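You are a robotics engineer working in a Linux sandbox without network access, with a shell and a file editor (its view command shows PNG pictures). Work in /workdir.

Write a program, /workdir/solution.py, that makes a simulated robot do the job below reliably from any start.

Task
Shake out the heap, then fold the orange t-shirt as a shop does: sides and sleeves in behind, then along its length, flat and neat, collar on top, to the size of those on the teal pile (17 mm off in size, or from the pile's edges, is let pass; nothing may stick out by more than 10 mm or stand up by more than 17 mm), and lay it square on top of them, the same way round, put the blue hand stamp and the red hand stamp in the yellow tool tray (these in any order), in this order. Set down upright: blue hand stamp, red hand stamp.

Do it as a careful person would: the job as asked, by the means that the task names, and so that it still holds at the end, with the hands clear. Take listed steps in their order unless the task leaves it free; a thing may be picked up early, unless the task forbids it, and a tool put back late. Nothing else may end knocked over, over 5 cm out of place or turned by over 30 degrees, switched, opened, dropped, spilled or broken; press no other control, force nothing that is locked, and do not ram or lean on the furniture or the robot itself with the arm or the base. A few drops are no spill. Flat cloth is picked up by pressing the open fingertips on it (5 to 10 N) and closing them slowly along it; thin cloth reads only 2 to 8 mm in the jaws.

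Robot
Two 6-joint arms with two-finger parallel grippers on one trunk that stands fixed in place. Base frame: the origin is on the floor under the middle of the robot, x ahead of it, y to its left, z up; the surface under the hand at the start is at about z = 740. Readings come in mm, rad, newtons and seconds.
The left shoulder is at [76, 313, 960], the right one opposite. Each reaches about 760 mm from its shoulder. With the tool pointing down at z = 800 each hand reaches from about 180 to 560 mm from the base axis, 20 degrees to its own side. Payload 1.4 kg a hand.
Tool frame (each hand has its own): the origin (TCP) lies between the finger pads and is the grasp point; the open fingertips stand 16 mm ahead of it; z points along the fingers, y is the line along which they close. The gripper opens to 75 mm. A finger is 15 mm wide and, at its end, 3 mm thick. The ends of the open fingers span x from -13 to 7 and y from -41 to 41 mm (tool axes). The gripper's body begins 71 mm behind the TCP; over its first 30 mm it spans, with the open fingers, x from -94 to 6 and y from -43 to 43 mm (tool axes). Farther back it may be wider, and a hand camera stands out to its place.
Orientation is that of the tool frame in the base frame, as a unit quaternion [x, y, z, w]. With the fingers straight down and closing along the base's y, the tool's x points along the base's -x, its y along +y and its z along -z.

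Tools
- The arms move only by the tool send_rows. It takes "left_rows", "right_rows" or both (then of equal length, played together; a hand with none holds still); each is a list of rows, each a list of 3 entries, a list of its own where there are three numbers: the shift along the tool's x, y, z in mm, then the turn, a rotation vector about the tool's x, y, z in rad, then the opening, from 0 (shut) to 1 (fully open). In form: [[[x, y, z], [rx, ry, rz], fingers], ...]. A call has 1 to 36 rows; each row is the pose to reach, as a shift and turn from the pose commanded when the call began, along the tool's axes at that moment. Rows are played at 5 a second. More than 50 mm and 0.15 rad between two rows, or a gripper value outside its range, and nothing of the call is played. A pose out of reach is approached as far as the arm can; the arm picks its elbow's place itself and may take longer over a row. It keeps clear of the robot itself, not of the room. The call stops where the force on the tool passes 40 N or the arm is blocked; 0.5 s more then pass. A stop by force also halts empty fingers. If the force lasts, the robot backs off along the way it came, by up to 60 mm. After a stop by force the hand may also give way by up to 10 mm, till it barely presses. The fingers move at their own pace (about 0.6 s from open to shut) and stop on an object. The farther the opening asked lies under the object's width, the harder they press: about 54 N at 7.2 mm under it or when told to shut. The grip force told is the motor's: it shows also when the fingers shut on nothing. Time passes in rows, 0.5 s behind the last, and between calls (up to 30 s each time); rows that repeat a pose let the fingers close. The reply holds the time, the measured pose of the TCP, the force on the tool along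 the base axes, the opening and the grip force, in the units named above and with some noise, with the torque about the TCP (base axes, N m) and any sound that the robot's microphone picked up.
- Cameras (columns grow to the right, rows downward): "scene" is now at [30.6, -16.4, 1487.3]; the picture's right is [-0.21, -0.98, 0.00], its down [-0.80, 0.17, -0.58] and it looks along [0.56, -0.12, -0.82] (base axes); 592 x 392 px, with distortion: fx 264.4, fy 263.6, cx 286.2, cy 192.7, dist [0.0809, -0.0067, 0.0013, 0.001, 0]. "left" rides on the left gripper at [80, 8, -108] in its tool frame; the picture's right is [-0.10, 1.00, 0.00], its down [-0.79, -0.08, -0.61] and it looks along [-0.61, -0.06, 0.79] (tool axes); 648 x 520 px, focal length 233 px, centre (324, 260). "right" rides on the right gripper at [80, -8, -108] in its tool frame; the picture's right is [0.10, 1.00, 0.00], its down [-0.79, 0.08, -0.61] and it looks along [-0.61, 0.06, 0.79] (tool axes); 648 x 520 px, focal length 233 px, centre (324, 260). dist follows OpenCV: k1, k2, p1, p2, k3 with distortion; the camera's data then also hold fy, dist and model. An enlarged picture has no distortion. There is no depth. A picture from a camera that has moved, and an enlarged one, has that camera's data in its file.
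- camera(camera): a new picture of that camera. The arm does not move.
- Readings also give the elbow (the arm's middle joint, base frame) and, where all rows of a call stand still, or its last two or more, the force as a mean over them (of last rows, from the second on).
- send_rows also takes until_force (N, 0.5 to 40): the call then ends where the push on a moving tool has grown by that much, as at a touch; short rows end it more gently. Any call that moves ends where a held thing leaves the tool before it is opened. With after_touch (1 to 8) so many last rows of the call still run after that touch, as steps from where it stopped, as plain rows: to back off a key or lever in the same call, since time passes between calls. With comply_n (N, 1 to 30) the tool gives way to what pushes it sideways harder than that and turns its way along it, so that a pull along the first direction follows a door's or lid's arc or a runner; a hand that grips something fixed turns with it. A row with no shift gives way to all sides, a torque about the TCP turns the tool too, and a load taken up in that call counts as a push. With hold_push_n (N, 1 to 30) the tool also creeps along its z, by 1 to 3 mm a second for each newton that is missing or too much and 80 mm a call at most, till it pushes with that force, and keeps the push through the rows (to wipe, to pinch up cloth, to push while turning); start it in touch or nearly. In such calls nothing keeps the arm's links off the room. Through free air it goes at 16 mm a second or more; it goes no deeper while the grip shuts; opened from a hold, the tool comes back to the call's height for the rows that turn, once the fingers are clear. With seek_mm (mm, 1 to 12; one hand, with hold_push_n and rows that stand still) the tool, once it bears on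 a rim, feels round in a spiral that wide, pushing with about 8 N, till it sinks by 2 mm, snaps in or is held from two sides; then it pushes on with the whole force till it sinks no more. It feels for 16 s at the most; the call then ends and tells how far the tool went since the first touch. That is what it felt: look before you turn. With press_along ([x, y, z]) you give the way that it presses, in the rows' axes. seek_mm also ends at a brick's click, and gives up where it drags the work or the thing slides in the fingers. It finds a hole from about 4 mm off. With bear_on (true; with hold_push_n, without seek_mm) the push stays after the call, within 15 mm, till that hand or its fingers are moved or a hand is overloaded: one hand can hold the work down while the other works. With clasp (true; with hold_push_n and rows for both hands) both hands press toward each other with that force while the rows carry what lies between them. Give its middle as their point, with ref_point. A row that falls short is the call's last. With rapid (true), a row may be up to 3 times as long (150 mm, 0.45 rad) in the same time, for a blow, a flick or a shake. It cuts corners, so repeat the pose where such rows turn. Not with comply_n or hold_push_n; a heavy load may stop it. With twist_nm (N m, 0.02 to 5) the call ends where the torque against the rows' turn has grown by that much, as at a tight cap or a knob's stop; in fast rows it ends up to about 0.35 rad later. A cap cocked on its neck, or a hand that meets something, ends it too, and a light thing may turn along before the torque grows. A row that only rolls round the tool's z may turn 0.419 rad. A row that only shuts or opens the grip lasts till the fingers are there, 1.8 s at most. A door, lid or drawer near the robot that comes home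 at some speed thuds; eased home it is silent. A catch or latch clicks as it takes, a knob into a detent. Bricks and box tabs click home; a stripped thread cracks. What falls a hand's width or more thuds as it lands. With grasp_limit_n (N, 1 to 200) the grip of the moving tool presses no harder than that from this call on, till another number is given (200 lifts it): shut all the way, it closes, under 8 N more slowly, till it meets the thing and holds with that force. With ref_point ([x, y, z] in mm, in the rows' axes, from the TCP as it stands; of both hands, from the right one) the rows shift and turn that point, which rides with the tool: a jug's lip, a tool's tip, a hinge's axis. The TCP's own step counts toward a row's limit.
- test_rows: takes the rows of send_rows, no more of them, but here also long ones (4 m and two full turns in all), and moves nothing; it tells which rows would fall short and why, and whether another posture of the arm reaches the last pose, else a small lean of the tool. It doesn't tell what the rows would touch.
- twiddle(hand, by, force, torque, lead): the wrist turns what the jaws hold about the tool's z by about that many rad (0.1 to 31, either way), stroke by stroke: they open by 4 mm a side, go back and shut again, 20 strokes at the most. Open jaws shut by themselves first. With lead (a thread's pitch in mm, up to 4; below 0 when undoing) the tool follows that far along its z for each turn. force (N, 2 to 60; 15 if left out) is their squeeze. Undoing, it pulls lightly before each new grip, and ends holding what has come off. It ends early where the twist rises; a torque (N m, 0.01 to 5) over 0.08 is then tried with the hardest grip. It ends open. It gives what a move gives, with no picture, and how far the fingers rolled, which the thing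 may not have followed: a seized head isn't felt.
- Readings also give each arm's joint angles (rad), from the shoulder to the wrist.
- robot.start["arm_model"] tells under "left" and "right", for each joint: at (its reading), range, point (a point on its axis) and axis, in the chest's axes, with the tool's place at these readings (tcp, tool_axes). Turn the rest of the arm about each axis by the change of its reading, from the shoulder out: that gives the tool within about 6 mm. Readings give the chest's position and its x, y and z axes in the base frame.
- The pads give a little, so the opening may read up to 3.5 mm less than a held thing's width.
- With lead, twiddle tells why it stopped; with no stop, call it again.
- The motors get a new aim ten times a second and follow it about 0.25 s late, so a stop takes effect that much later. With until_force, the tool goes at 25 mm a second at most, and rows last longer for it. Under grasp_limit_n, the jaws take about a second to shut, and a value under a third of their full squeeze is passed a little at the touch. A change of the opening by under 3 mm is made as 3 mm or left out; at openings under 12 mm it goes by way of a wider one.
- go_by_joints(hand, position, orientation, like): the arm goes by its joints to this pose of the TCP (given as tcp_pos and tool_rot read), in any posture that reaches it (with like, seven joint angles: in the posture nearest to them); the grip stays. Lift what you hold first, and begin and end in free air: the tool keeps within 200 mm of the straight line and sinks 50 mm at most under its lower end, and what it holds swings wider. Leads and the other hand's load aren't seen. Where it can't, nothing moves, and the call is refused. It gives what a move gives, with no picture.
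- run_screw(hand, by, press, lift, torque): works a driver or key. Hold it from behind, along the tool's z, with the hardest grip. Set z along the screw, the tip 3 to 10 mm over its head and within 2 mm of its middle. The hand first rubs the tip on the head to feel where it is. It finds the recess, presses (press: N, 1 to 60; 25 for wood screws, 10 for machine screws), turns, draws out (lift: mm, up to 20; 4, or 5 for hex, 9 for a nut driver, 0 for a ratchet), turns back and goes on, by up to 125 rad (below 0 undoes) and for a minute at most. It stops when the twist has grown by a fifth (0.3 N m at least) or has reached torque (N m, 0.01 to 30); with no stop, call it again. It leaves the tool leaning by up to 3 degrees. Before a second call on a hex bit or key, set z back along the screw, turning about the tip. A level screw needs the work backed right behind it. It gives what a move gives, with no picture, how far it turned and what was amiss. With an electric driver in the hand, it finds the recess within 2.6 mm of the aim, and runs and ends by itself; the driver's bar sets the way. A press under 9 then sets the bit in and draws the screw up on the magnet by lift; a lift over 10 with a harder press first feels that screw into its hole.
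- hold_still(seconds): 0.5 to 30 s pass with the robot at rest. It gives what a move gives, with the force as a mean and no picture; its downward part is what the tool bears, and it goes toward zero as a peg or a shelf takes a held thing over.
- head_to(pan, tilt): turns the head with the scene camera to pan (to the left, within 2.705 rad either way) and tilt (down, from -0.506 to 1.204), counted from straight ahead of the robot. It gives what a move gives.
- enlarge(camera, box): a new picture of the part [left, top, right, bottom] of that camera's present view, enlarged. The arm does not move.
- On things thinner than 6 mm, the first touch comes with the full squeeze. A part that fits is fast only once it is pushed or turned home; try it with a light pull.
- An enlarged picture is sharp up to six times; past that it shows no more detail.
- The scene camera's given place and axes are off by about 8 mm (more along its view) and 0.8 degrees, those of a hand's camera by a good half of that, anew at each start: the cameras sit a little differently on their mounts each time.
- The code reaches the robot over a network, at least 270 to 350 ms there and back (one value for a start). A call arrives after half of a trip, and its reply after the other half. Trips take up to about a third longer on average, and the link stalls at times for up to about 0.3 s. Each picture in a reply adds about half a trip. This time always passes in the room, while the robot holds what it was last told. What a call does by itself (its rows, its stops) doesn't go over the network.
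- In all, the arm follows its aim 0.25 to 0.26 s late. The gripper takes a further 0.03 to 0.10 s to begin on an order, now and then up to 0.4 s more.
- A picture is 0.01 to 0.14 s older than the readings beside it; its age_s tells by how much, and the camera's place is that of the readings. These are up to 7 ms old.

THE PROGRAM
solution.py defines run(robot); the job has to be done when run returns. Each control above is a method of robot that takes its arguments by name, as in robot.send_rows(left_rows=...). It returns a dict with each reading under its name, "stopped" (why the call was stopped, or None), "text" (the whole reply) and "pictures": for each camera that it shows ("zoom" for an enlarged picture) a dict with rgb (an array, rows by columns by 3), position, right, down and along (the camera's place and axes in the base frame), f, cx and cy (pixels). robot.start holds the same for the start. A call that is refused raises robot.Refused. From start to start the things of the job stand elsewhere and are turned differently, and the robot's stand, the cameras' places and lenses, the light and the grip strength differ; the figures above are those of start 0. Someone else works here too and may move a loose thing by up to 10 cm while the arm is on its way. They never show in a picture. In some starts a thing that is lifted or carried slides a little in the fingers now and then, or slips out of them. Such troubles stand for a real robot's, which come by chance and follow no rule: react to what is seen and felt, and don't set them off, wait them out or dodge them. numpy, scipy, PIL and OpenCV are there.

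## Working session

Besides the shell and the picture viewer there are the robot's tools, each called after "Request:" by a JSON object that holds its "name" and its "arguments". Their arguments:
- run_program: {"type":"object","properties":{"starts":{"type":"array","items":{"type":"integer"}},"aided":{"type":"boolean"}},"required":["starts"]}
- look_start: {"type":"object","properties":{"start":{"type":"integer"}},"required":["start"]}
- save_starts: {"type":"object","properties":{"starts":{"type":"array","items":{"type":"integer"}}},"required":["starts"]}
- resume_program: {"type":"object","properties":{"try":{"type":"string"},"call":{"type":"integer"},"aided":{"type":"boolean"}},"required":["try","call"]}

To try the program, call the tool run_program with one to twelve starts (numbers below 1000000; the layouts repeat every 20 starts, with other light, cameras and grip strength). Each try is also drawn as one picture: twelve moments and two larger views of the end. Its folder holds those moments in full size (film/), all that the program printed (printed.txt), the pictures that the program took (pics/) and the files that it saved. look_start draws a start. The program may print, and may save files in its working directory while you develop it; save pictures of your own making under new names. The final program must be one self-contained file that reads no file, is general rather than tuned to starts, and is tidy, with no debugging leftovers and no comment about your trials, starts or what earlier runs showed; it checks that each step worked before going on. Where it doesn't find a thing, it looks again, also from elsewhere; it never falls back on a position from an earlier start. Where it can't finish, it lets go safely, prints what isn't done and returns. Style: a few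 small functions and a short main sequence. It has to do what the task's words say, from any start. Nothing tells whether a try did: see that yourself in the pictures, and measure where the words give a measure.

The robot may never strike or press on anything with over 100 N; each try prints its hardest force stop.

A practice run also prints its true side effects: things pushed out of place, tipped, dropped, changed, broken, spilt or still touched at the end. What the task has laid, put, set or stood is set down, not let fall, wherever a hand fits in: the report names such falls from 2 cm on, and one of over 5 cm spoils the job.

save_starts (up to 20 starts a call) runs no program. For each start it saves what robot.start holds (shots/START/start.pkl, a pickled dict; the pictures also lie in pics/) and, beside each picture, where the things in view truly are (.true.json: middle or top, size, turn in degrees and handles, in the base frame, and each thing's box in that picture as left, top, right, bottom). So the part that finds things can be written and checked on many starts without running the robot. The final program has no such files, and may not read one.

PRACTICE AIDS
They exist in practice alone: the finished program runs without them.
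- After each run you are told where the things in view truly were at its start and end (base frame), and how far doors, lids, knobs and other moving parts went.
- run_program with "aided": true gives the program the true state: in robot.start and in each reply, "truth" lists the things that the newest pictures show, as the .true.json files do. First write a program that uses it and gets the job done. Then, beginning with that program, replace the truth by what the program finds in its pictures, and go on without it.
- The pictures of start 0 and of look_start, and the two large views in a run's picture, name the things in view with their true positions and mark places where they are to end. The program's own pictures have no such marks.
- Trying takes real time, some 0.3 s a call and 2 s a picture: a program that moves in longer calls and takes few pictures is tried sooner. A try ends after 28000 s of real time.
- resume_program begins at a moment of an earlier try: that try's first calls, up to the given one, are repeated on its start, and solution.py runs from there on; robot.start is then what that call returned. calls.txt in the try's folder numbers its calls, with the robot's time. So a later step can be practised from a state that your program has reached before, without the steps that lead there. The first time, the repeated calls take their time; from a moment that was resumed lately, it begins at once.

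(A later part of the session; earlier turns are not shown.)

Request:
{"name": "run_program", "arguments": {"starts": [200,201,204,205,208,211,213,214,216,217,218,219], "aided": true}}

```text
start 200: the program ran to its end; ended at 456 s after 205 calls; force stops 0; side effects: none; picture: runs/064_start200/film.png
truly, at the start (base frame, mm): orange t-shirt middle [316.0, -252.0, 772.0], its own corners (two of the hem, then the upper outer ends) [[320.0, -331.0, 741.0], [311.0, -259.0, 741.0], [414.0, -203.0, 741.0], [239.0, -307.0, 741.0]], the middle of its top edge [338.0, -168.0, 745.0], 20% lying open; blue hand stamp middle [534.0, 236.0, 771.0], turned -99.0 degrees; tray top [601.0, 341.0, 753.0], turned -99.0 degrees; red hand stamp middle [623.0, 223.0, 771.0], turned -99.0 degrees; folded teal t-shirt middle [311.0, 330.0, 780.0], turned -91.0 degrees; folded teal t-shirt middle [305.0, 336.0, 759.0], turned -93.0 degrees; shirt pile ware board middle [308.0, 333.0, 744.0], turned -92.0 degrees
truly, at the end (base frame, mm): orange t-shirt middle [292.0, 324.0, 803.0], its own corners (two of the hem, then the upper outer ends) [[343.0, 331.0, 799.0], [335.0, 304.0, 799.0], [336.0, 362.0, 800.0], [316.0, 279.0, 808.0]], the middle of its top edge [404.0, 348.0, 792.0], 29% lying open; blue hand stamp middle [557.0, 346.0, 775.0], turned -84.0 degrees; tray top [602.0, 340.0, 753.0], turned -98.0 degrees; red hand stamp middle [621.0, 337.0, 775.0], turned -89.0 degrees; folded teal t-shirt middle [311.0, 330.0, 780.0], turned -91.0 degrees; folded teal t-shirt middle [305.0, 336.0, 759.0], turned -93.0 degrees; shirt pile ware board middle [308.0, 333.0, 744.0], turned -92.0 degrees; yellow tool tray middle [602.0, 340.0, 764.0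], turned -98.0 degrees; class ware board middle [598.0, 307.0, 744.0], turned -98.0 degrees

start 201: the program ran to its end; ended at 804 s after 328 calls; force stops 0; side effects: none; picture: runs/064_start201/film.png
truly, at the start (base frame, mm): orange t-shirt middle [316.0, -252.0, 772.0], its own corners (two of the hem, then the upper outer ends) [[320.0, -331.0, 741.0], [311.0, -259.0, 741.0], [414.0, -203.0, 741.0], [239.0, -307.0, 741.0]], the middle of its top edge [338.0, -168.0, 745.0], 20% lying open; blue hand stamp middle [525.0, 250.0, 771.0], turned -90.0 degrees; tray top [575.0, 363.0, 753.0], turned -90.0 degrees; red hand stamp middle [615.0, 250.0, 771.0], turned -90.0 degrees; folded teal t-shirt middle [318.0, 314.0, 780.0], turned -88.0 degrees; folded teal t-shirt middle [311.0, 320.0, 759.0], turned -91.0 degrees; shirt pile ware board middle [315.0, 317.0, 744.0], turned -89.0 degrees; yellow tool tray middle [575.0, 363.0, 764.0], turned -90.0 degrees
truly, at the end (base frame, mm): orange t-shirt middle [443.0, -64.0, 744.0], its own corners (two of the hem, then the upper outer ends) [[633.0, 143.0, 752.0], [692.0, -165.0, 750.0], [369.0, -281.0, 744.0], [298.0, 115.0, 742.0]], the middle of its top edge [251.0, -108.0, 743.0], 95% lying open; blue hand stamp middle [525.0, 250.0, 771.0], turned -90.0 degrees; tray top [575.0, 363.0, 753.0], turned -90.0 degrees; red hand stamp middle [615.0, 250.0, 771.0], turned -90.0 degrees; folded teal t-shirt middle [317.0, 313.0, 780.0], turned -88.0 degrees; folded teal t-shirt middle [311.0, 319.0, 759.0], turned -91.0 degrees; shirt pile ware board middle [315.0, 317.0, 744.0], turned -89.0 degrees; yellow tool tray middle [575.0, 363.0, 764.0], turned -90.0 degrees; class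 ware board middle [575.0, 330.0, 744.0], turned -90.0 degrees

start 204: the program ran to its end; ended at 436 s after 206 calls; force stops 0; side effects: none; picture: runs/064_start204/film.png
truly, at the start (base frame, mm): orange t-shirt middle [316.0, -252.0, 772.0], its own corners (two of the hem, then the upper outer ends) [[320.0, -331.0, 741.0], [311.0, -259.0, 741.0], [414.0, -203.0, 741.0], [239.0, -307.0, 741.0]], the middle of its top edge [338.0, -168.0, 745.0], 20% lying open; blue hand stamp middle [533.0, 258.0, 771.0], turned -105.0 degrees; tray top [610.0, 355.0, 753.0], turned -105.0 degrees; red hand stamp middle [620.0, 236.0, 771.0], turned -105.0 degrees; folded teal t-shirt middle [316.0, 239.0, 780.0], turned -86.0 degrees; folded teal t-shirt middle [310.0, 244.0, 759.0], turned -89.0 degrees; shirt pile ware board middle [313.0, 242.0, 744.0], turned -87.0 degrees; class ware board middle [601.0, 323.0, 744.0], turned -105.0 degrees; yellow tool tray middle [610.0, 355.0, 764.0], turned -105.0 degrees
truly, at the end (base frame, mm): orange t-shirt middle [299.0, 227.0, 803.0], its own corners (two of the hem, then the upper outer ends) [[353.0, 252.0, 800.0], [344.0, 224.0, 801.0], [355.0, 169.0, 804.0], [321.0, 195.0, 808.0]], the middle of its top edge [407.0, 232.0, 792.0], 27% lying open; blue hand stamp middle [574.0, 364.0, 775.0], turned -92.0 degrees; tray top [610.0, 355.0, 753.0], turned -105.0 degrees; red hand stamp middle [637.0, 347.0, 775.0], turned -94.0 degrees; folded teal t-shirt middle [316.0, 239.0, 780.0], turned -86.0 degrees; folded teal t-shirt middle [310.0, 244.0, 759.0], turned -89.0 degrees; shirt pile ware board middle [313.0, 242.0, 744.0], turned -87.0 degrees; yellow tool tray middle [610.0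, 355.0, 764.0], turned -105.0 degrees; class ware board middle [602.0, 323.0, 744.0], turned -105.0 degrees

start 205: the program ran to its end; ended at 479 s after 201 calls; force stops 0; side effects: none; picture: runs/064_start205/film.png
truly, at the start (base frame, mm): orange t-shirt middle [316.0, -252.0, 772.0], its own corners (two of the hem, then the upper outer ends) [[320.0, -331.0, 741.0], [311.0, -259.0, 741.0], [414.0, -203.0, 741.0], [239.0, -307.0, 741.0]], the middle of its top edge [338.0, -168.0, 745.0], 20% lying open; blue hand stamp middle [529.0, 245.0, 771.0], turned -100.0 degrees; tray top [599.0, 347.0, 753.0], turned -100.0 degrees; red hand stamp middle [618.0, 229.0, 771.0], turned -100.0 degrees; folded teal t-shirt middle [337.0, 397.0, 780.0], turned -89.0 degrees; folded teal t-shirt middle [331.0, 402.0, 759.0], turned -91.0 degrees; shirt pile ware board middle [335.0, 400.0, 744.0], turned -90.0 degrees; class ware board middle [593.0, 314.0, 744.0], turned -100.0 degrees; yellow tool tray middle [599.0, 347.0, 764.0], turned -100.0 degrees
truly, at the end (base frame, mm): orange t-shirt middle [328.0, 386.0, 802.0], its own corners (two of the hem, then the upper outer ends) [[385.0, 415.0, 803.0], [391.0, 368.0, 804.0], [397.0, 313.0, 802.0], [352.0, 385.0, 795.0]], the middle of its top edge [444.0, 401.0, 792.0], 31% lying open; blue hand stamp middle [564.0, 353.0, 775.0], turned -93.0 degrees; tray top [600.0, 346.0, 753.0], turned -100.0 degrees; red hand stamp middle [622.0, 345.0, 775.0], turned -93.0 degrees; folded teal t-shirt middle [338.0, 396.0, 780.0], turned -89.0 degrees; folded teal t-shirt middle [331.0, 402.0, 759.0], turned -91.0 degrees; shirt pile ware board middle [335.0, 400.0, 744.0], turned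 -90.0 degrees; yellow tool tray middle [600.0, 346.0, 764.0], turned -100.0 degrees; class ware board middle [594.0, 314.0, 744.0], turned -100.0 degrees

start 208: the program ran to its end; ended at 427 s after 192 calls; force stops 0; side effects: none; picture: runs/064_start208/film.png
truly, at the start (base frame, mm): orange t-shirt middle [316.0, -252.0, 772.0], its own corners (two of the hem, then the upper outer ends) [[320.0, -331.0, 741.0], [311.0, -259.0, 741.0], [414.0, -203.0, 741.0], [239.0, -307.0, 741.0]], the middle of its top edge [338.0, -168.0, 745.0], 20% lying open; blue hand stamp middle [525.0, 250.0, 771.0], turned -90.0 degrees; tray top [575.0, 363.0, 753.0], turned -90.0 degrees; red hand stamp middle [615.0, 250.0, 771.0], turned -90.0 degrees; folded teal t-shirt middle [321.0, 344.0, 780.0], turned -88.0 degrees; folded teal t-shirt middle [315.0, 350.0, 759.0], turned -91.0 degrees; shirt pile ware board middle [318.0, 347.0, 744.0], turned -89.0 degrees; yellow tool tray middle [575.0, 363.0, 764.0], turned -90.0 degrees; class ware board middle [575.0, 330.0, 744.0], turned -90.0 degrees
truly, at the end (base frame, mm): orange t-shirt middle [309.0, 335.0, 802.0], its own corners (two of the hem, then the upper outer ends) [[365.0, 353.0, 798.0], [361.0, 317.0, 799.0], [374.0, 350.0, 796.0], [338.0, 283.0, 813.0]], the middle of its top edge [423.0, 336.0, 792.0], 28% lying open; blue hand stamp middle [533.0, 363.0, 775.0], turned -76.0 degrees; tray top [575.0, 363.0, 753.0], turned -90.0 degrees; red hand stamp middle [595.0, 363.0, 775.0], turned -79.0 degrees; folded teal t-shirt middle [321.0, 343.0, 780.0], turned -88.0 degrees; folded teal t-shirt middle [315.0, 349.0, 759.0], turned -91.0 degrees; shirt pile ware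 board middle [318.0, 347.0, 744.0], turned -89.0 degrees; yellow tool tray middle [575.0, 363.0, 764.0], turned -90.0 degrees; class ware board middle [575.0, 330.0, 744.0], turned -90.0 degrees

start 211: the program ran to its end; ended at 474 s after 204 calls; force stops 0; side effects: none; picture: runs/064_start211/film.png
truly, at the start (base frame, mm): orange t-shirt middle [316.0, -252.0, 772.0], its own corners (two of the hem, then the upper outer ends) [[320.0, -331.0, 741.0], [311.0, -259.0, 741.0], [414.0, -203.0, 741.0], [239.0, -307.0, 741.0]], the middle of its top edge [338.0, -168.0, 745.0], 20% lying open; blue hand stamp middle [533.0, 234.0, 771.0], turned -89.0 degrees; tray top [580.0, 348.0, 753.0], turned -89.0 degrees; red hand stamp middle [623.0, 235.0, 771.0], turned -89.0 degrees; folded teal t-shirt middle [311.0, 311.0, 780.0], turned -87.0 degrees; folded teal t-shirt middle [305.0, 316.0, 759.0], turned -90.0 degrees; shirt pile ware board middle [308.0, 314.0, 744.0], turned -88.0 degrees; yellow tool tray middle [580.0, 348.0, 764.0], turned -89.0 degrees
truly, at the end (base frame, mm): orange t-shirt middle [286.0, 320.0, 805.0], its own corners (two of the hem, then the upper outer ends) [[349.0, 332.0, 793.0], [287.0, 343.0, 792.0], [282.0, 297.0, 792.0], [342.0, 366.0, 804.0]], the middle of its top edge [397.0, 324.0, 794.0], 29% lying open; blue hand stamp middle [543.0, 343.0, 775.0], turned -73.0 degrees; tray top [583.0, 346.0, 753.0], turned -88.0 degrees; red hand stamp middle [601.0, 347.0, 775.0], turned -77.0 degrees; folded teal t-shirt middle [311.0, 311.0, 780.0], turned -87.0 degrees; folded teal t-shirt middle [305.0, 316.0, 759.0], turned -90.0 degrees; shirt pile ware board middle [308.0, 314.0,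 744.0], turned -88.0 degrees; yellow tool tray middle [583.0, 346.0, 764.0], turned -88.0 degrees; class ware board middle [585.0, 312.0, 744.0], turned -87.0 degrees

start 213: the program ran to its end; ended at 453 s after 201 calls; force stops 0; side effects: none; picture: runs/064_start213/film.png
truly, at the start (base frame, mm): orange t-shirt middle [316.0, -252.0, 772.0], its own corners (two of the hem, then the upper outer ends) [[320.0, -331.0, 741.0], [311.0, -259.0, 741.0], [414.0, -203.0, 741.0], [239.0, -307.0, 741.0]], the middle of its top edge [338.0, -168.0, 745.0], 20% lying open; blue hand stamp middle [525.0, 250.0, 771.0], turned -90.0 degrees; tray top [575.0, 363.0, 753.0], turned -90.0 degrees; red hand stamp middle [615.0, 250.0, 771.0], turned -90.0 degrees; folded teal t-shirt middle [322.0, 321.0, 780.0], turned -80.0 degrees; folded teal t-shirt middle [315.0, 325.0, 759.0], turned -83.0 degrees; shirt pile ware board middle [319.0, 323.0, 744.0], turned -82.0 degrees; yellow tool tray middle [575.0, 363.0, 764.0], turned -90.0 degrees; class ware board middle [575.0, 330.0, 744.0], turned -90.0 degrees
truly, at the end (base frame, mm): orange t-shirt middle [312.0, 317.0, 802.0], its own corners (two of the hem, then the upper outer ends) [[366.0, 331.0, 799.0], [368.0, 316.0, 806.0], [385.0, 290.0, 801.0], [325.0, 302.0, 809.0]], the middle of its top edge [422.0, 347.0, 792.0], 29% lying open; blue hand stamp middle [539.0, 360.0, 775.0], turned -76.0 degrees; tray top [575.0, 363.0, 753.0], turned -90.0 degrees; red hand stamp middle [599.0, 359.0, 775.0], turned -78.0 degrees; folded teal t-shirt middle [323.0, 318.0, 780.0], turned -81.0 degrees; folded teal t-shirt middle [316.0, 323.0, 759.0], turned -84.0 degrees; shirt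 pile ware board middle [319.0, 323.0, 744.0], turned -82.0 degrees; yellow tool tray middle [575.0, 363.0, 764.0], turned -90.0 degrees; class ware board middle [575.0, 330.0, 744.0], turned -90.0 degrees

start 214: the program ran to its end; ended at 805 s after 320 calls; force stops 0; side effects: te shirt is still touched; picture: runs/064_start214/film.png
truly, at the start (base frame, mm): orange t-shirt middle [316.0, -252.0, 772.0], its own corners (two of the hem, then the upper outer ends) [[320.0, -331.0, 741.0], [311.0, -259.0, 741.0], [414.0, -203.0, 741.0], [239.0, -307.0, 741.0]], the middle of its top edge [338.0, -168.0, 745.0], 20% lying open; blue hand stamp middle [528.0, 251.0, 771.0], turned -92.0 degrees; tray top [582.0, 362.0, 753.0], turned -92.0 degrees; red hand stamp middle [618.0, 248.0, 771.0], turned -92.0 degrees; folded teal t-shirt middle [326.0, 373.0, 780.0], turned -86.0 degrees; folded teal t-shirt middle [319.0, 378.0, 759.0], turned -88.0 degrees; shirt pile ware board middle [323.0, 376.0, 744.0], turned -87.0 degrees; yellow tool tray middle [582.0, 362.0, 764.0], turned -92.0 degrees; class ware board middle [581.0, 329.0, 744.0], turned -92.0 degrees
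truly, at the end (base frame, mm): orange t-shirt middle [451.0, -26.0, 748.0], its own corners (two of the hem, then the upper outer ends) [[662.0, 24.0, 753.0], [650.0, -13.0, 752.0], [341.0, -22.0, 760.0], [357.0, -85.0, 753.0]], the middle of its top edge [254.0, -43.0, 742.0], 51% lying open; blue hand stamp middle [528.0, 251.0, 771.0], turned -92.0 degrees; tray top [582.0, 362.0, 753.0], turned -92.0 degrees; red hand stamp middle [618.0, 248.0, 771.0], turned -92.0 degrees; folded teal t-shirt middle [326.0, 373.0, 780.0], turned -86.0 degrees; folded teal t-shirt middle [319.0, 378.0, 759.0], turned -88.0 degrees; shirt pile ware board middle [323.0, 376.0, 744.0], turned -87.0 degrees; class ware board middle [581.0, 329.0, 744.0], turned -92.0 degrees; yellow tool tray middle [582.0, 362.0, 764.0], turned -92.0 degrees

start 216: the program ran to its end; ended at 472 s after 211 calls; force stops 0; side effects: none; picture: runs/064_start216/film.png
truly, at the start (base frame, mm): orange t-shirt middle [316.0, -252.0, 772.0], its own corners (two of the hem, then the upper outer ends) [[320.0, -331.0, 741.0], [311.0, -259.0, 741.0], [414.0, -203.0, 741.0], [239.0, -307.0, 741.0]], the middle of its top edge [338.0, -168.0, 745.0], 20% lying open; blue hand stamp middle [525.0, 250.0, 771.0], turned -90.0 degrees; tray top [575.0, 363.0, 753.0], turned -90.0 degrees; red hand stamp middle [615.0, 250.0, 771.0], turned -90.0 degrees; folded teal t-shirt middle [319.0, 312.0, 780.0], turned -94.0 degrees; folded teal t-shirt middle [314.0, 318.0, 759.0], turned -97.0 degrees; shirt pile ware board middle [317.0, 315.0, 744.0], turned -95.0 degrees; yellow tool tray middle [575.0, 363.0, 764.0], turned -90.0 degrees
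truly, at the end (base frame, mm): orange t-shirt middle [307.0, 313.0, 802.0], its own corners (two of the hem, then the upper outer ends) [[368.0, 333.0, 800.0], [354.0, 313.0, 802.0], [350.0, 261.0, 801.0], [333.0, 309.0, 813.0]], the middle of its top edge [425.0, 301.0, 792.0], 28% lying open; blue hand stamp middle [540.0, 359.0, 775.0], turned -76.0 degrees; tray top [575.0, 363.0, 753.0], turned -90.0 degrees; red hand stamp middle [590.0, 358.0, 775.0], turned -80.0 degrees; folded teal t-shirt middle [319.0, 312.0, 780.0], turned -94.0 degrees; folded teal t-shirt middle [314.0, 318.0, 759.0], turned -97.0 degrees; shirt pile ware board middle [317.0, 315.0, 744.0], turned -95.0 degrees; yellow tool tray middle [575.0, 363.0, 764.0], turned -90.0 degrees; class ware board middle [575.0, 330.0, 744.0], turned -90.0 degrees

start 217: the program ran to its end; ended at 804 s after 327 calls; force stops 0; side effects: te shirt is still touched; picture: runs/064_start217/film.png
truly, at the start (base frame, mm): orange t-shirt middle [316.0, -252.0, 772.0], its own corners (two of the hem, then the upper outer ends) [[320.0, -331.0, 741.0], [311.0, -259.0, 741.0], [414.0, -203.0, 741.0], [239.0, -307.0, 741.0]], the middle of its top edge [338.0, -168.0, 745.0], 20% lying open; blue hand stamp middle [525.0, 250.0, 771.0], turned -90.0 degrees; tray top [575.0, 363.0, 753.0], turned -90.0 degrees; red hand stamp middle [615.0, 250.0, 771.0], turned -90.0 degrees; folded teal t-shirt middle [333.0, 370.0, 780.0], turned -87.0 degrees; folded teal t-shirt middle [327.0, 375.0, 759.0], turned -89.0 degrees; shirt pile ware board middle [331.0, 372.0, 744.0], turned -88.0 degrees; class ware board middle [575.0, 330.0, 744.0], turned -90.0 degrees; yellow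 tool tray middle [575.0, 363.0, 764.0], turned -90.0 degrees
truly, at the end (base frame, mm): orange t-shirt middle [466.0, -56.0, 748.0], its own corners (two of the hem, then the upper outer ends) [[672.0, 18.0, 750.0], [667.0, -18.0, 767.0], [389.0, -227.0, 744.0], [379.0, -89.0, 759.0]], the middle of its top edge [270.0, -70.0, 742.0], 59% lying open; blue hand stamp middle [525.0, 250.0, 771.0], turned -90.0 degrees; tray top [575.0, 363.0, 753.0], turned -90.0 degrees; red hand stamp middle [615.0, 250.0, 771.0], turned -90.0 degrees; folded teal t-shirt middle [333.0, 370.0, 780.0], turned -87.0 degrees; folded teal t-shirt middle [327.0, 375.0, 759.0], turned -89.0 degrees; shirt pile ware board middle [331.0, 372.0, 744.0], turned -88.0 degrees; yellow tool tray middle [575.0, 363.0, 764.0], turned -90.0 degrees; class ware board middle [575.0, 330.0, 744.0], turned -90.0 degrees

start 218: the program ran to its end; ended at 419 s after 182 calls; force stops 0; side effects: none; picture: runs/064_start218/film.png
truly, at the start (base frame, mm): orange t-shirt middle [334.0, -258.0, 772.0], its own corners (two of the hem, then the upper outer ends) [[330.0, -179.0, 741.0], [338.0, -251.0, 741.0], [236.0, -307.0, 741.0], [411.0, -203.0, 741.0]], the middle of its top edge [312.0, -342.0, 745.0], 21% lying open; blue hand stamp middle [531.0, 231.0, 771.0], turned -87.0 degrees; tray top [576.0, 347.0, 753.0], turned -87.0 degrees; red hand stamp middle [621.0, 235.0, 771.0], turned -87.0 degrees; folded teal t-shirt middle [324.0, 314.0, 780.0], turned -87.0 degrees; folded teal t-shirt middle [318.0, 319.0, 759.0], turned -89.0 degrees; shirt pile ware board middle [321.0, 317.0, 744.0], turned -88.0 degrees; yellow tool tray middle [576.0, 347.0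, 764.0], turned -87.0 degrees; class ware board middle [577.0, 314.0, 744.0], turned -87.0 degrees
truly, at the end (base frame, mm): orange t-shirt middle [318.0, 308.0, 801.0], its own corners (two of the hem, then the upper outer ends) [[370.0, 345.0, 801.0], [378.0, 301.0, 799.0], [390.0, 243.0, 798.0], [357.0, 319.0, 799.0]], the middle of its top edge [436.0, 327.0, 792.0], 30% lying open; blue hand stamp middle [542.0, 343.0, 775.0], turned -74.0 degrees; tray top [577.0, 346.0, 753.0], turned -87.0 degrees; red hand stamp middle [600.0, 342.0, 775.0], turned -74.0 degrees; folded teal t-shirt middle [324.0, 314.0, 780.0], turned -87.0 degrees; folded teal t-shirt middle [318.0, 319.0, 759.0], turned -89.0 degrees; shirt pile ware board middle [321.0, 317.0, 744.0], turned -88.0 degrees; yellow tool tray middle [577.0, 346.0, 764.0], turned -87.0 degrees; class ware board middle [579.0, 313.0, 744.0], turned -87.0 degrees

start 219: the program ran to its end; ended at 601 s after 264 calls; force stops 1, the hardest at 40 N; side effects: none; picture: runs/064_start219/film.png
truly, at the start (base frame, mm): orange t-shirt middle [334.0, -258.0, 772.0], its own corners (two of the hem, then the upper outer ends) [[330.0, -179.0, 741.0], [338.0, -251.0, 741.0], [236.0, -307.0, 741.0], [411.0, -203.0, 741.0]], the middle of its top edge [312.0, -342.0, 745.0], 21% lying open; blue hand stamp middle [532.0, 223.0, 771.0], turned -95.0 degrees; tray top [591.0, 332.0, 753.0], turned -95.0 degrees; red hand stamp middle [622.0, 216.0, 771.0], turned -95.0 degrees; folded teal t-shirt middle [319.0, 343.0, 780.0], turned -96.0 degrees; folded teal t-shirt middle [313.0, 349.0, 759.0], turned -99.0 degrees; shirt pile ware board middle [316.0, 346.0, 744.0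], turned -98.0 degrees; yellow tool tray middle [591.0, 332.0, 764.0], turned -95.0 degrees; class ware board middle [588.0, 299.0, 744.0], turned -95.0 degrees
truly, at the end (base frame, mm): orange t-shirt middle [305.0, 338.0, 803.0], its own corners (two of the hem, then the upper outer ends) [[380.0, 350.0, 807.0], [345.0, 328.0, 798.0], [372.0, 327.0, 797.0], [322.0, 302.0, 806.0]], the middle of its top edge [412.0, 335.0, 798.0], 27% lying open; blue hand stamp middle [561.0, 336.0, 775.0], turned -81.0 degrees; tray top [591.0, 332.0, 753.0], turned -95.0 degrees; red hand stamp middle [618.0, 330.0, 775.0], turned -84.0 degrees; folded teal t-shirt middle [319.0, 339.0, 780.0], turned -97.0 degrees; folded teal t-shirt middle [314.0, 346.0, 759.0], turned -100.0 degrees; shirt pile ware board middle [316.0, 346.0, 744.0], turned -98.0 degrees; yellow tool tray middle [591.0, 332.0, 764.0], turned -95.0 degrees; class ware board middle [588.0, 299.0, 744.0], turned -95.0 degrees
```

```bash
cd /workdir; ls; wc -l src/*.py; python3 tmp/ev2.py 064 | cut -c1-220 | head -150
```

```text
build.py
exp
pics
runs
shots
solution.py
src
src_056
src_062
start0
tmp
  291 src/a_core.py
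  275 src/b_see.py
  310 src/c_shake.py
  203 src/d_fold.py
   70 src/dev.py
  152 src/e_stamps.py
   63 src/f_main.py
 1364 total
200 {} 0 l1.9 r2.2 H1.00 l2.6 r2.2 H1.00 H1.00 l2.2 r2.2 FLAT@68/149s(325 459 231 -250 151695 0) l1.9 l3.0 r0.0 r3.3 r2.2 STRIP@112 l6.7 r4.8 PACK@131 l7.0 r5.5 LAND:@143 LAND:@145 LAND:@147 LAND:@149 FINAL@157 GRIPPED@1
201 {} 1 l2.3 r2.0 H1.00 l2.7 r2.5 H1.00 H1.00 l2.3 r2.3 FLAT@69/151s(321 444 193 -221 144625 0) FLAT@73/163s(321 448 197 -220 145401 0) l2.0 l3.4 r2.2 r3.8 STRIP@108 l3.2 r6.5 PACK@125 l6.8 r5.9 LAND:@137 LAND:@141 LAND
    !!370s@153 Starting the shirt again: the shirt does not lie square on the pile
     l4.1 l4.0 r2.7 H0.95 l3.6 r7.0 H0.84 l2.2 H0.89 l2.7 H0.88 r2.2 OOR@245(r he shoulder) 10.0) H0.91 CATCH@249 r2.2 OOR@262(l he shoulder) 8.0) H0.88 l2.5 H0.86 r3.2 H0.76 l2.5 H1.00 H1.00 l2.0 r2.2 FLAT@326/798s(322 
204 {} 4 l2.2 r2.4 H1.00 l2.2 r3.5 H1.00 H1.00 l1.8 r2.6 FLAT@72/157s(321 459 239 -207 148925 0) l2.1 l2.2 r2.4 r3.2 STRIP@109 l5.4 r4.3 PACK@126 l7.0 r8.0 LAND:@138 LAND:@142 LAND:@144 LAND:@146 FINAL@154 GRIPPED@168 ST
205 {} 5 l2.0 r2.0 H1.00 l2.7 r5.8 H1.00 H1.00 l2.4 r2.4 FLAT@71/174s(317 443 245 -245 147413 0) l2.0 l2.4 r2.0 r2.4 STRIP@108 l4.8 r4.4 PACK@125 l8.2 r6.1 LAND:@137 LAND:@141 LAND:@143 LAND:@145 FINAL@153 GRIPPED@167 ST
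208 {} 8 l2.2 r2.2 H1.00 l2.2 r1.6 H1.00 H1.00 l2.2 r2.4 FLAT@68/147s(324 450 243 -247 150333 0) l2.2 l2.7 r2.2 r2.7 STRIP@102 l6.5 r6.2 PACK@121 l6.2 r4.9 r8.6 LAND:@136 LAND:@138 LAND:@140 FINAL@148 GRIPPED@160 STOOD@1
211 {} 11 l2.8 r1.9 H1.00 l1.4 r6.2 H1.00 H1.00 l1.8 r2.4 FLAT@74/175s(320 446 246 -232 147154 0) l1.9 l2.4 r2.3 r2.8 STRIP@109 l2.8 l6.6 r6.0 PACK@136 l9.4 r6.2 LAND:@148 LAND:@150 LAND:@152 FINAL@160 GRIPPED@172 STOOD@
213 {} 13 l1.8 r2.1 H1.00 l2.6 r4.9 H1.00 H1.00 l2.3 r2.3 FLAT@72/160s(324 450 242 -240 149103 0) l2.1 l3.4 r2.3 r3.1 STRIP@109 l6.5 r3.4 PACK@126 l6.0 r7.0 LAND:@138 LAND:@142 LAND:@144 LAND:@146 FINAL@153 GRIPPED@169 S
214 {} 14 l0.0 l0.0 
    !!43s@23 Mishap in pinch: the left hand did not get hold of the cloth
     l0.0 l0.0 
    !!81s@33 Mishap in pinch: the left hand did not get hold of the cloth
     l0.0 l4.1 r6.2 H1.00 l1.1 l1.1 r3.2 
    !!221s@82 Starting the shirt again: the cloth slipped from the fingers
     STOP@83(left tool) l4.6 r4.1 H0.93 l1.6 r5.7 H0.79 l1.9 H0.94 H0.95 H0.90 r2.4 H0.88 r2.7 H0.88 l1.9 H0.88 l2.2 H0.95 l2.4 r3.8 
    !!549s@213 Starting the shirt again: the shirt does not come open
     l3.0 r2.2 H0.87 l1.9 H0.78 r2.4 H1.00 H1.00 l1.9 r2.4 FLAT@281/707s(319 442 247 -244 148986 0) l1.9 l2.4 r2.2 r2.4 STRIP@316 TB TimeoutError: cap
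216 {} 16 l1.6 r2.0 H1.00 l2.3 r3.5 H1.00 H1.00 l2.3 r3.1 FLAT@73/158s(325 449 235 -208 146214 0) l2.3 l2.3 r2.0 r3.5 STRIP@108 l2.3 l3.1 r6.6 PACK@131 l8.2 r7.8 LAND:@143 LAND:@145 LAND:@147 FINAL@155 GRIPPED@171 STOOD@
217 {} 17 l0.0 l0.0 
    !!38s@21 Mishap in pinch: the left hand did not get hold of the cloth
     l0.0 l0.0 
    !!81s@34 Mishap in pinch: the left hand did not get hold of the cloth
     l1.7 r5.9 H0.68 l2.0 H0.86 l2.3 H0.90 l2.3 H0.88 l2.0 H0.81 l2.6 H0.88 l1.7 H0.82 l2.3 H0.92 l2.3 H0.86 l2.6 
    !!460s@187 Starting the shirt again: the shirt does not come open
     l2.3 r3.3 H0.70 l2.3 H1.00 H1.00 l4.0 r1.7 FLAT@245/590s(319 440 247 -209 145107 3989) l2.3 r3.6 l2.6 r3.0 H1.00 H1.00 l1.7 r2.3 FLAT@292/712s(317 438 226 -221 144175 0) l2.0 l2.6 r2.3 TB TimeoutError: cap
218 {} 18 l1.0 l3.8 r2.3 H1.00 H1.00 l3.1 r2.9 FLAT@60/139s(316 458 204 -241 147231 0) l2.2 l3.6 r2.2 r3.6 STRIP@93 l6.4 r3.9 PACK@110 l8.3 r7.3 LAND:@122 LAND:@124 LAND:@126 FINAL@134 GRIPPED@150 STOOD@155 GRIPPED@172 S
219 {} 19 l1.4 r2.2 STOP@24(left tool) 
    !!44s@24 Starting the shirt again: a move was stopped in row 17 (left hand): the held thi
     l2.0 r2.5 H0.00 l1.1 l1.7 H0.88 r2.8 H0.84 l1.1 STOP@96(force) 
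    !!218s@96 Mishap in pinch: a move was stopped in row 6 (left hand): the force on the tool 
     l1.4 H1.00 H1.00 l2.0 r3.1 FLAT@132/308s(322 444 245 -223 147001 0) l2.0 l2.0 r2.5 r4.5 STRIP@165 l5.6 r4.8 PACK@184 l5.9 r6.2 LAND:@196 LAND:@200 LAND:@202 LAND:@204 FINAL@212 GRIPPED@230 STOOD@235 GRIPPED@254 STOO
```

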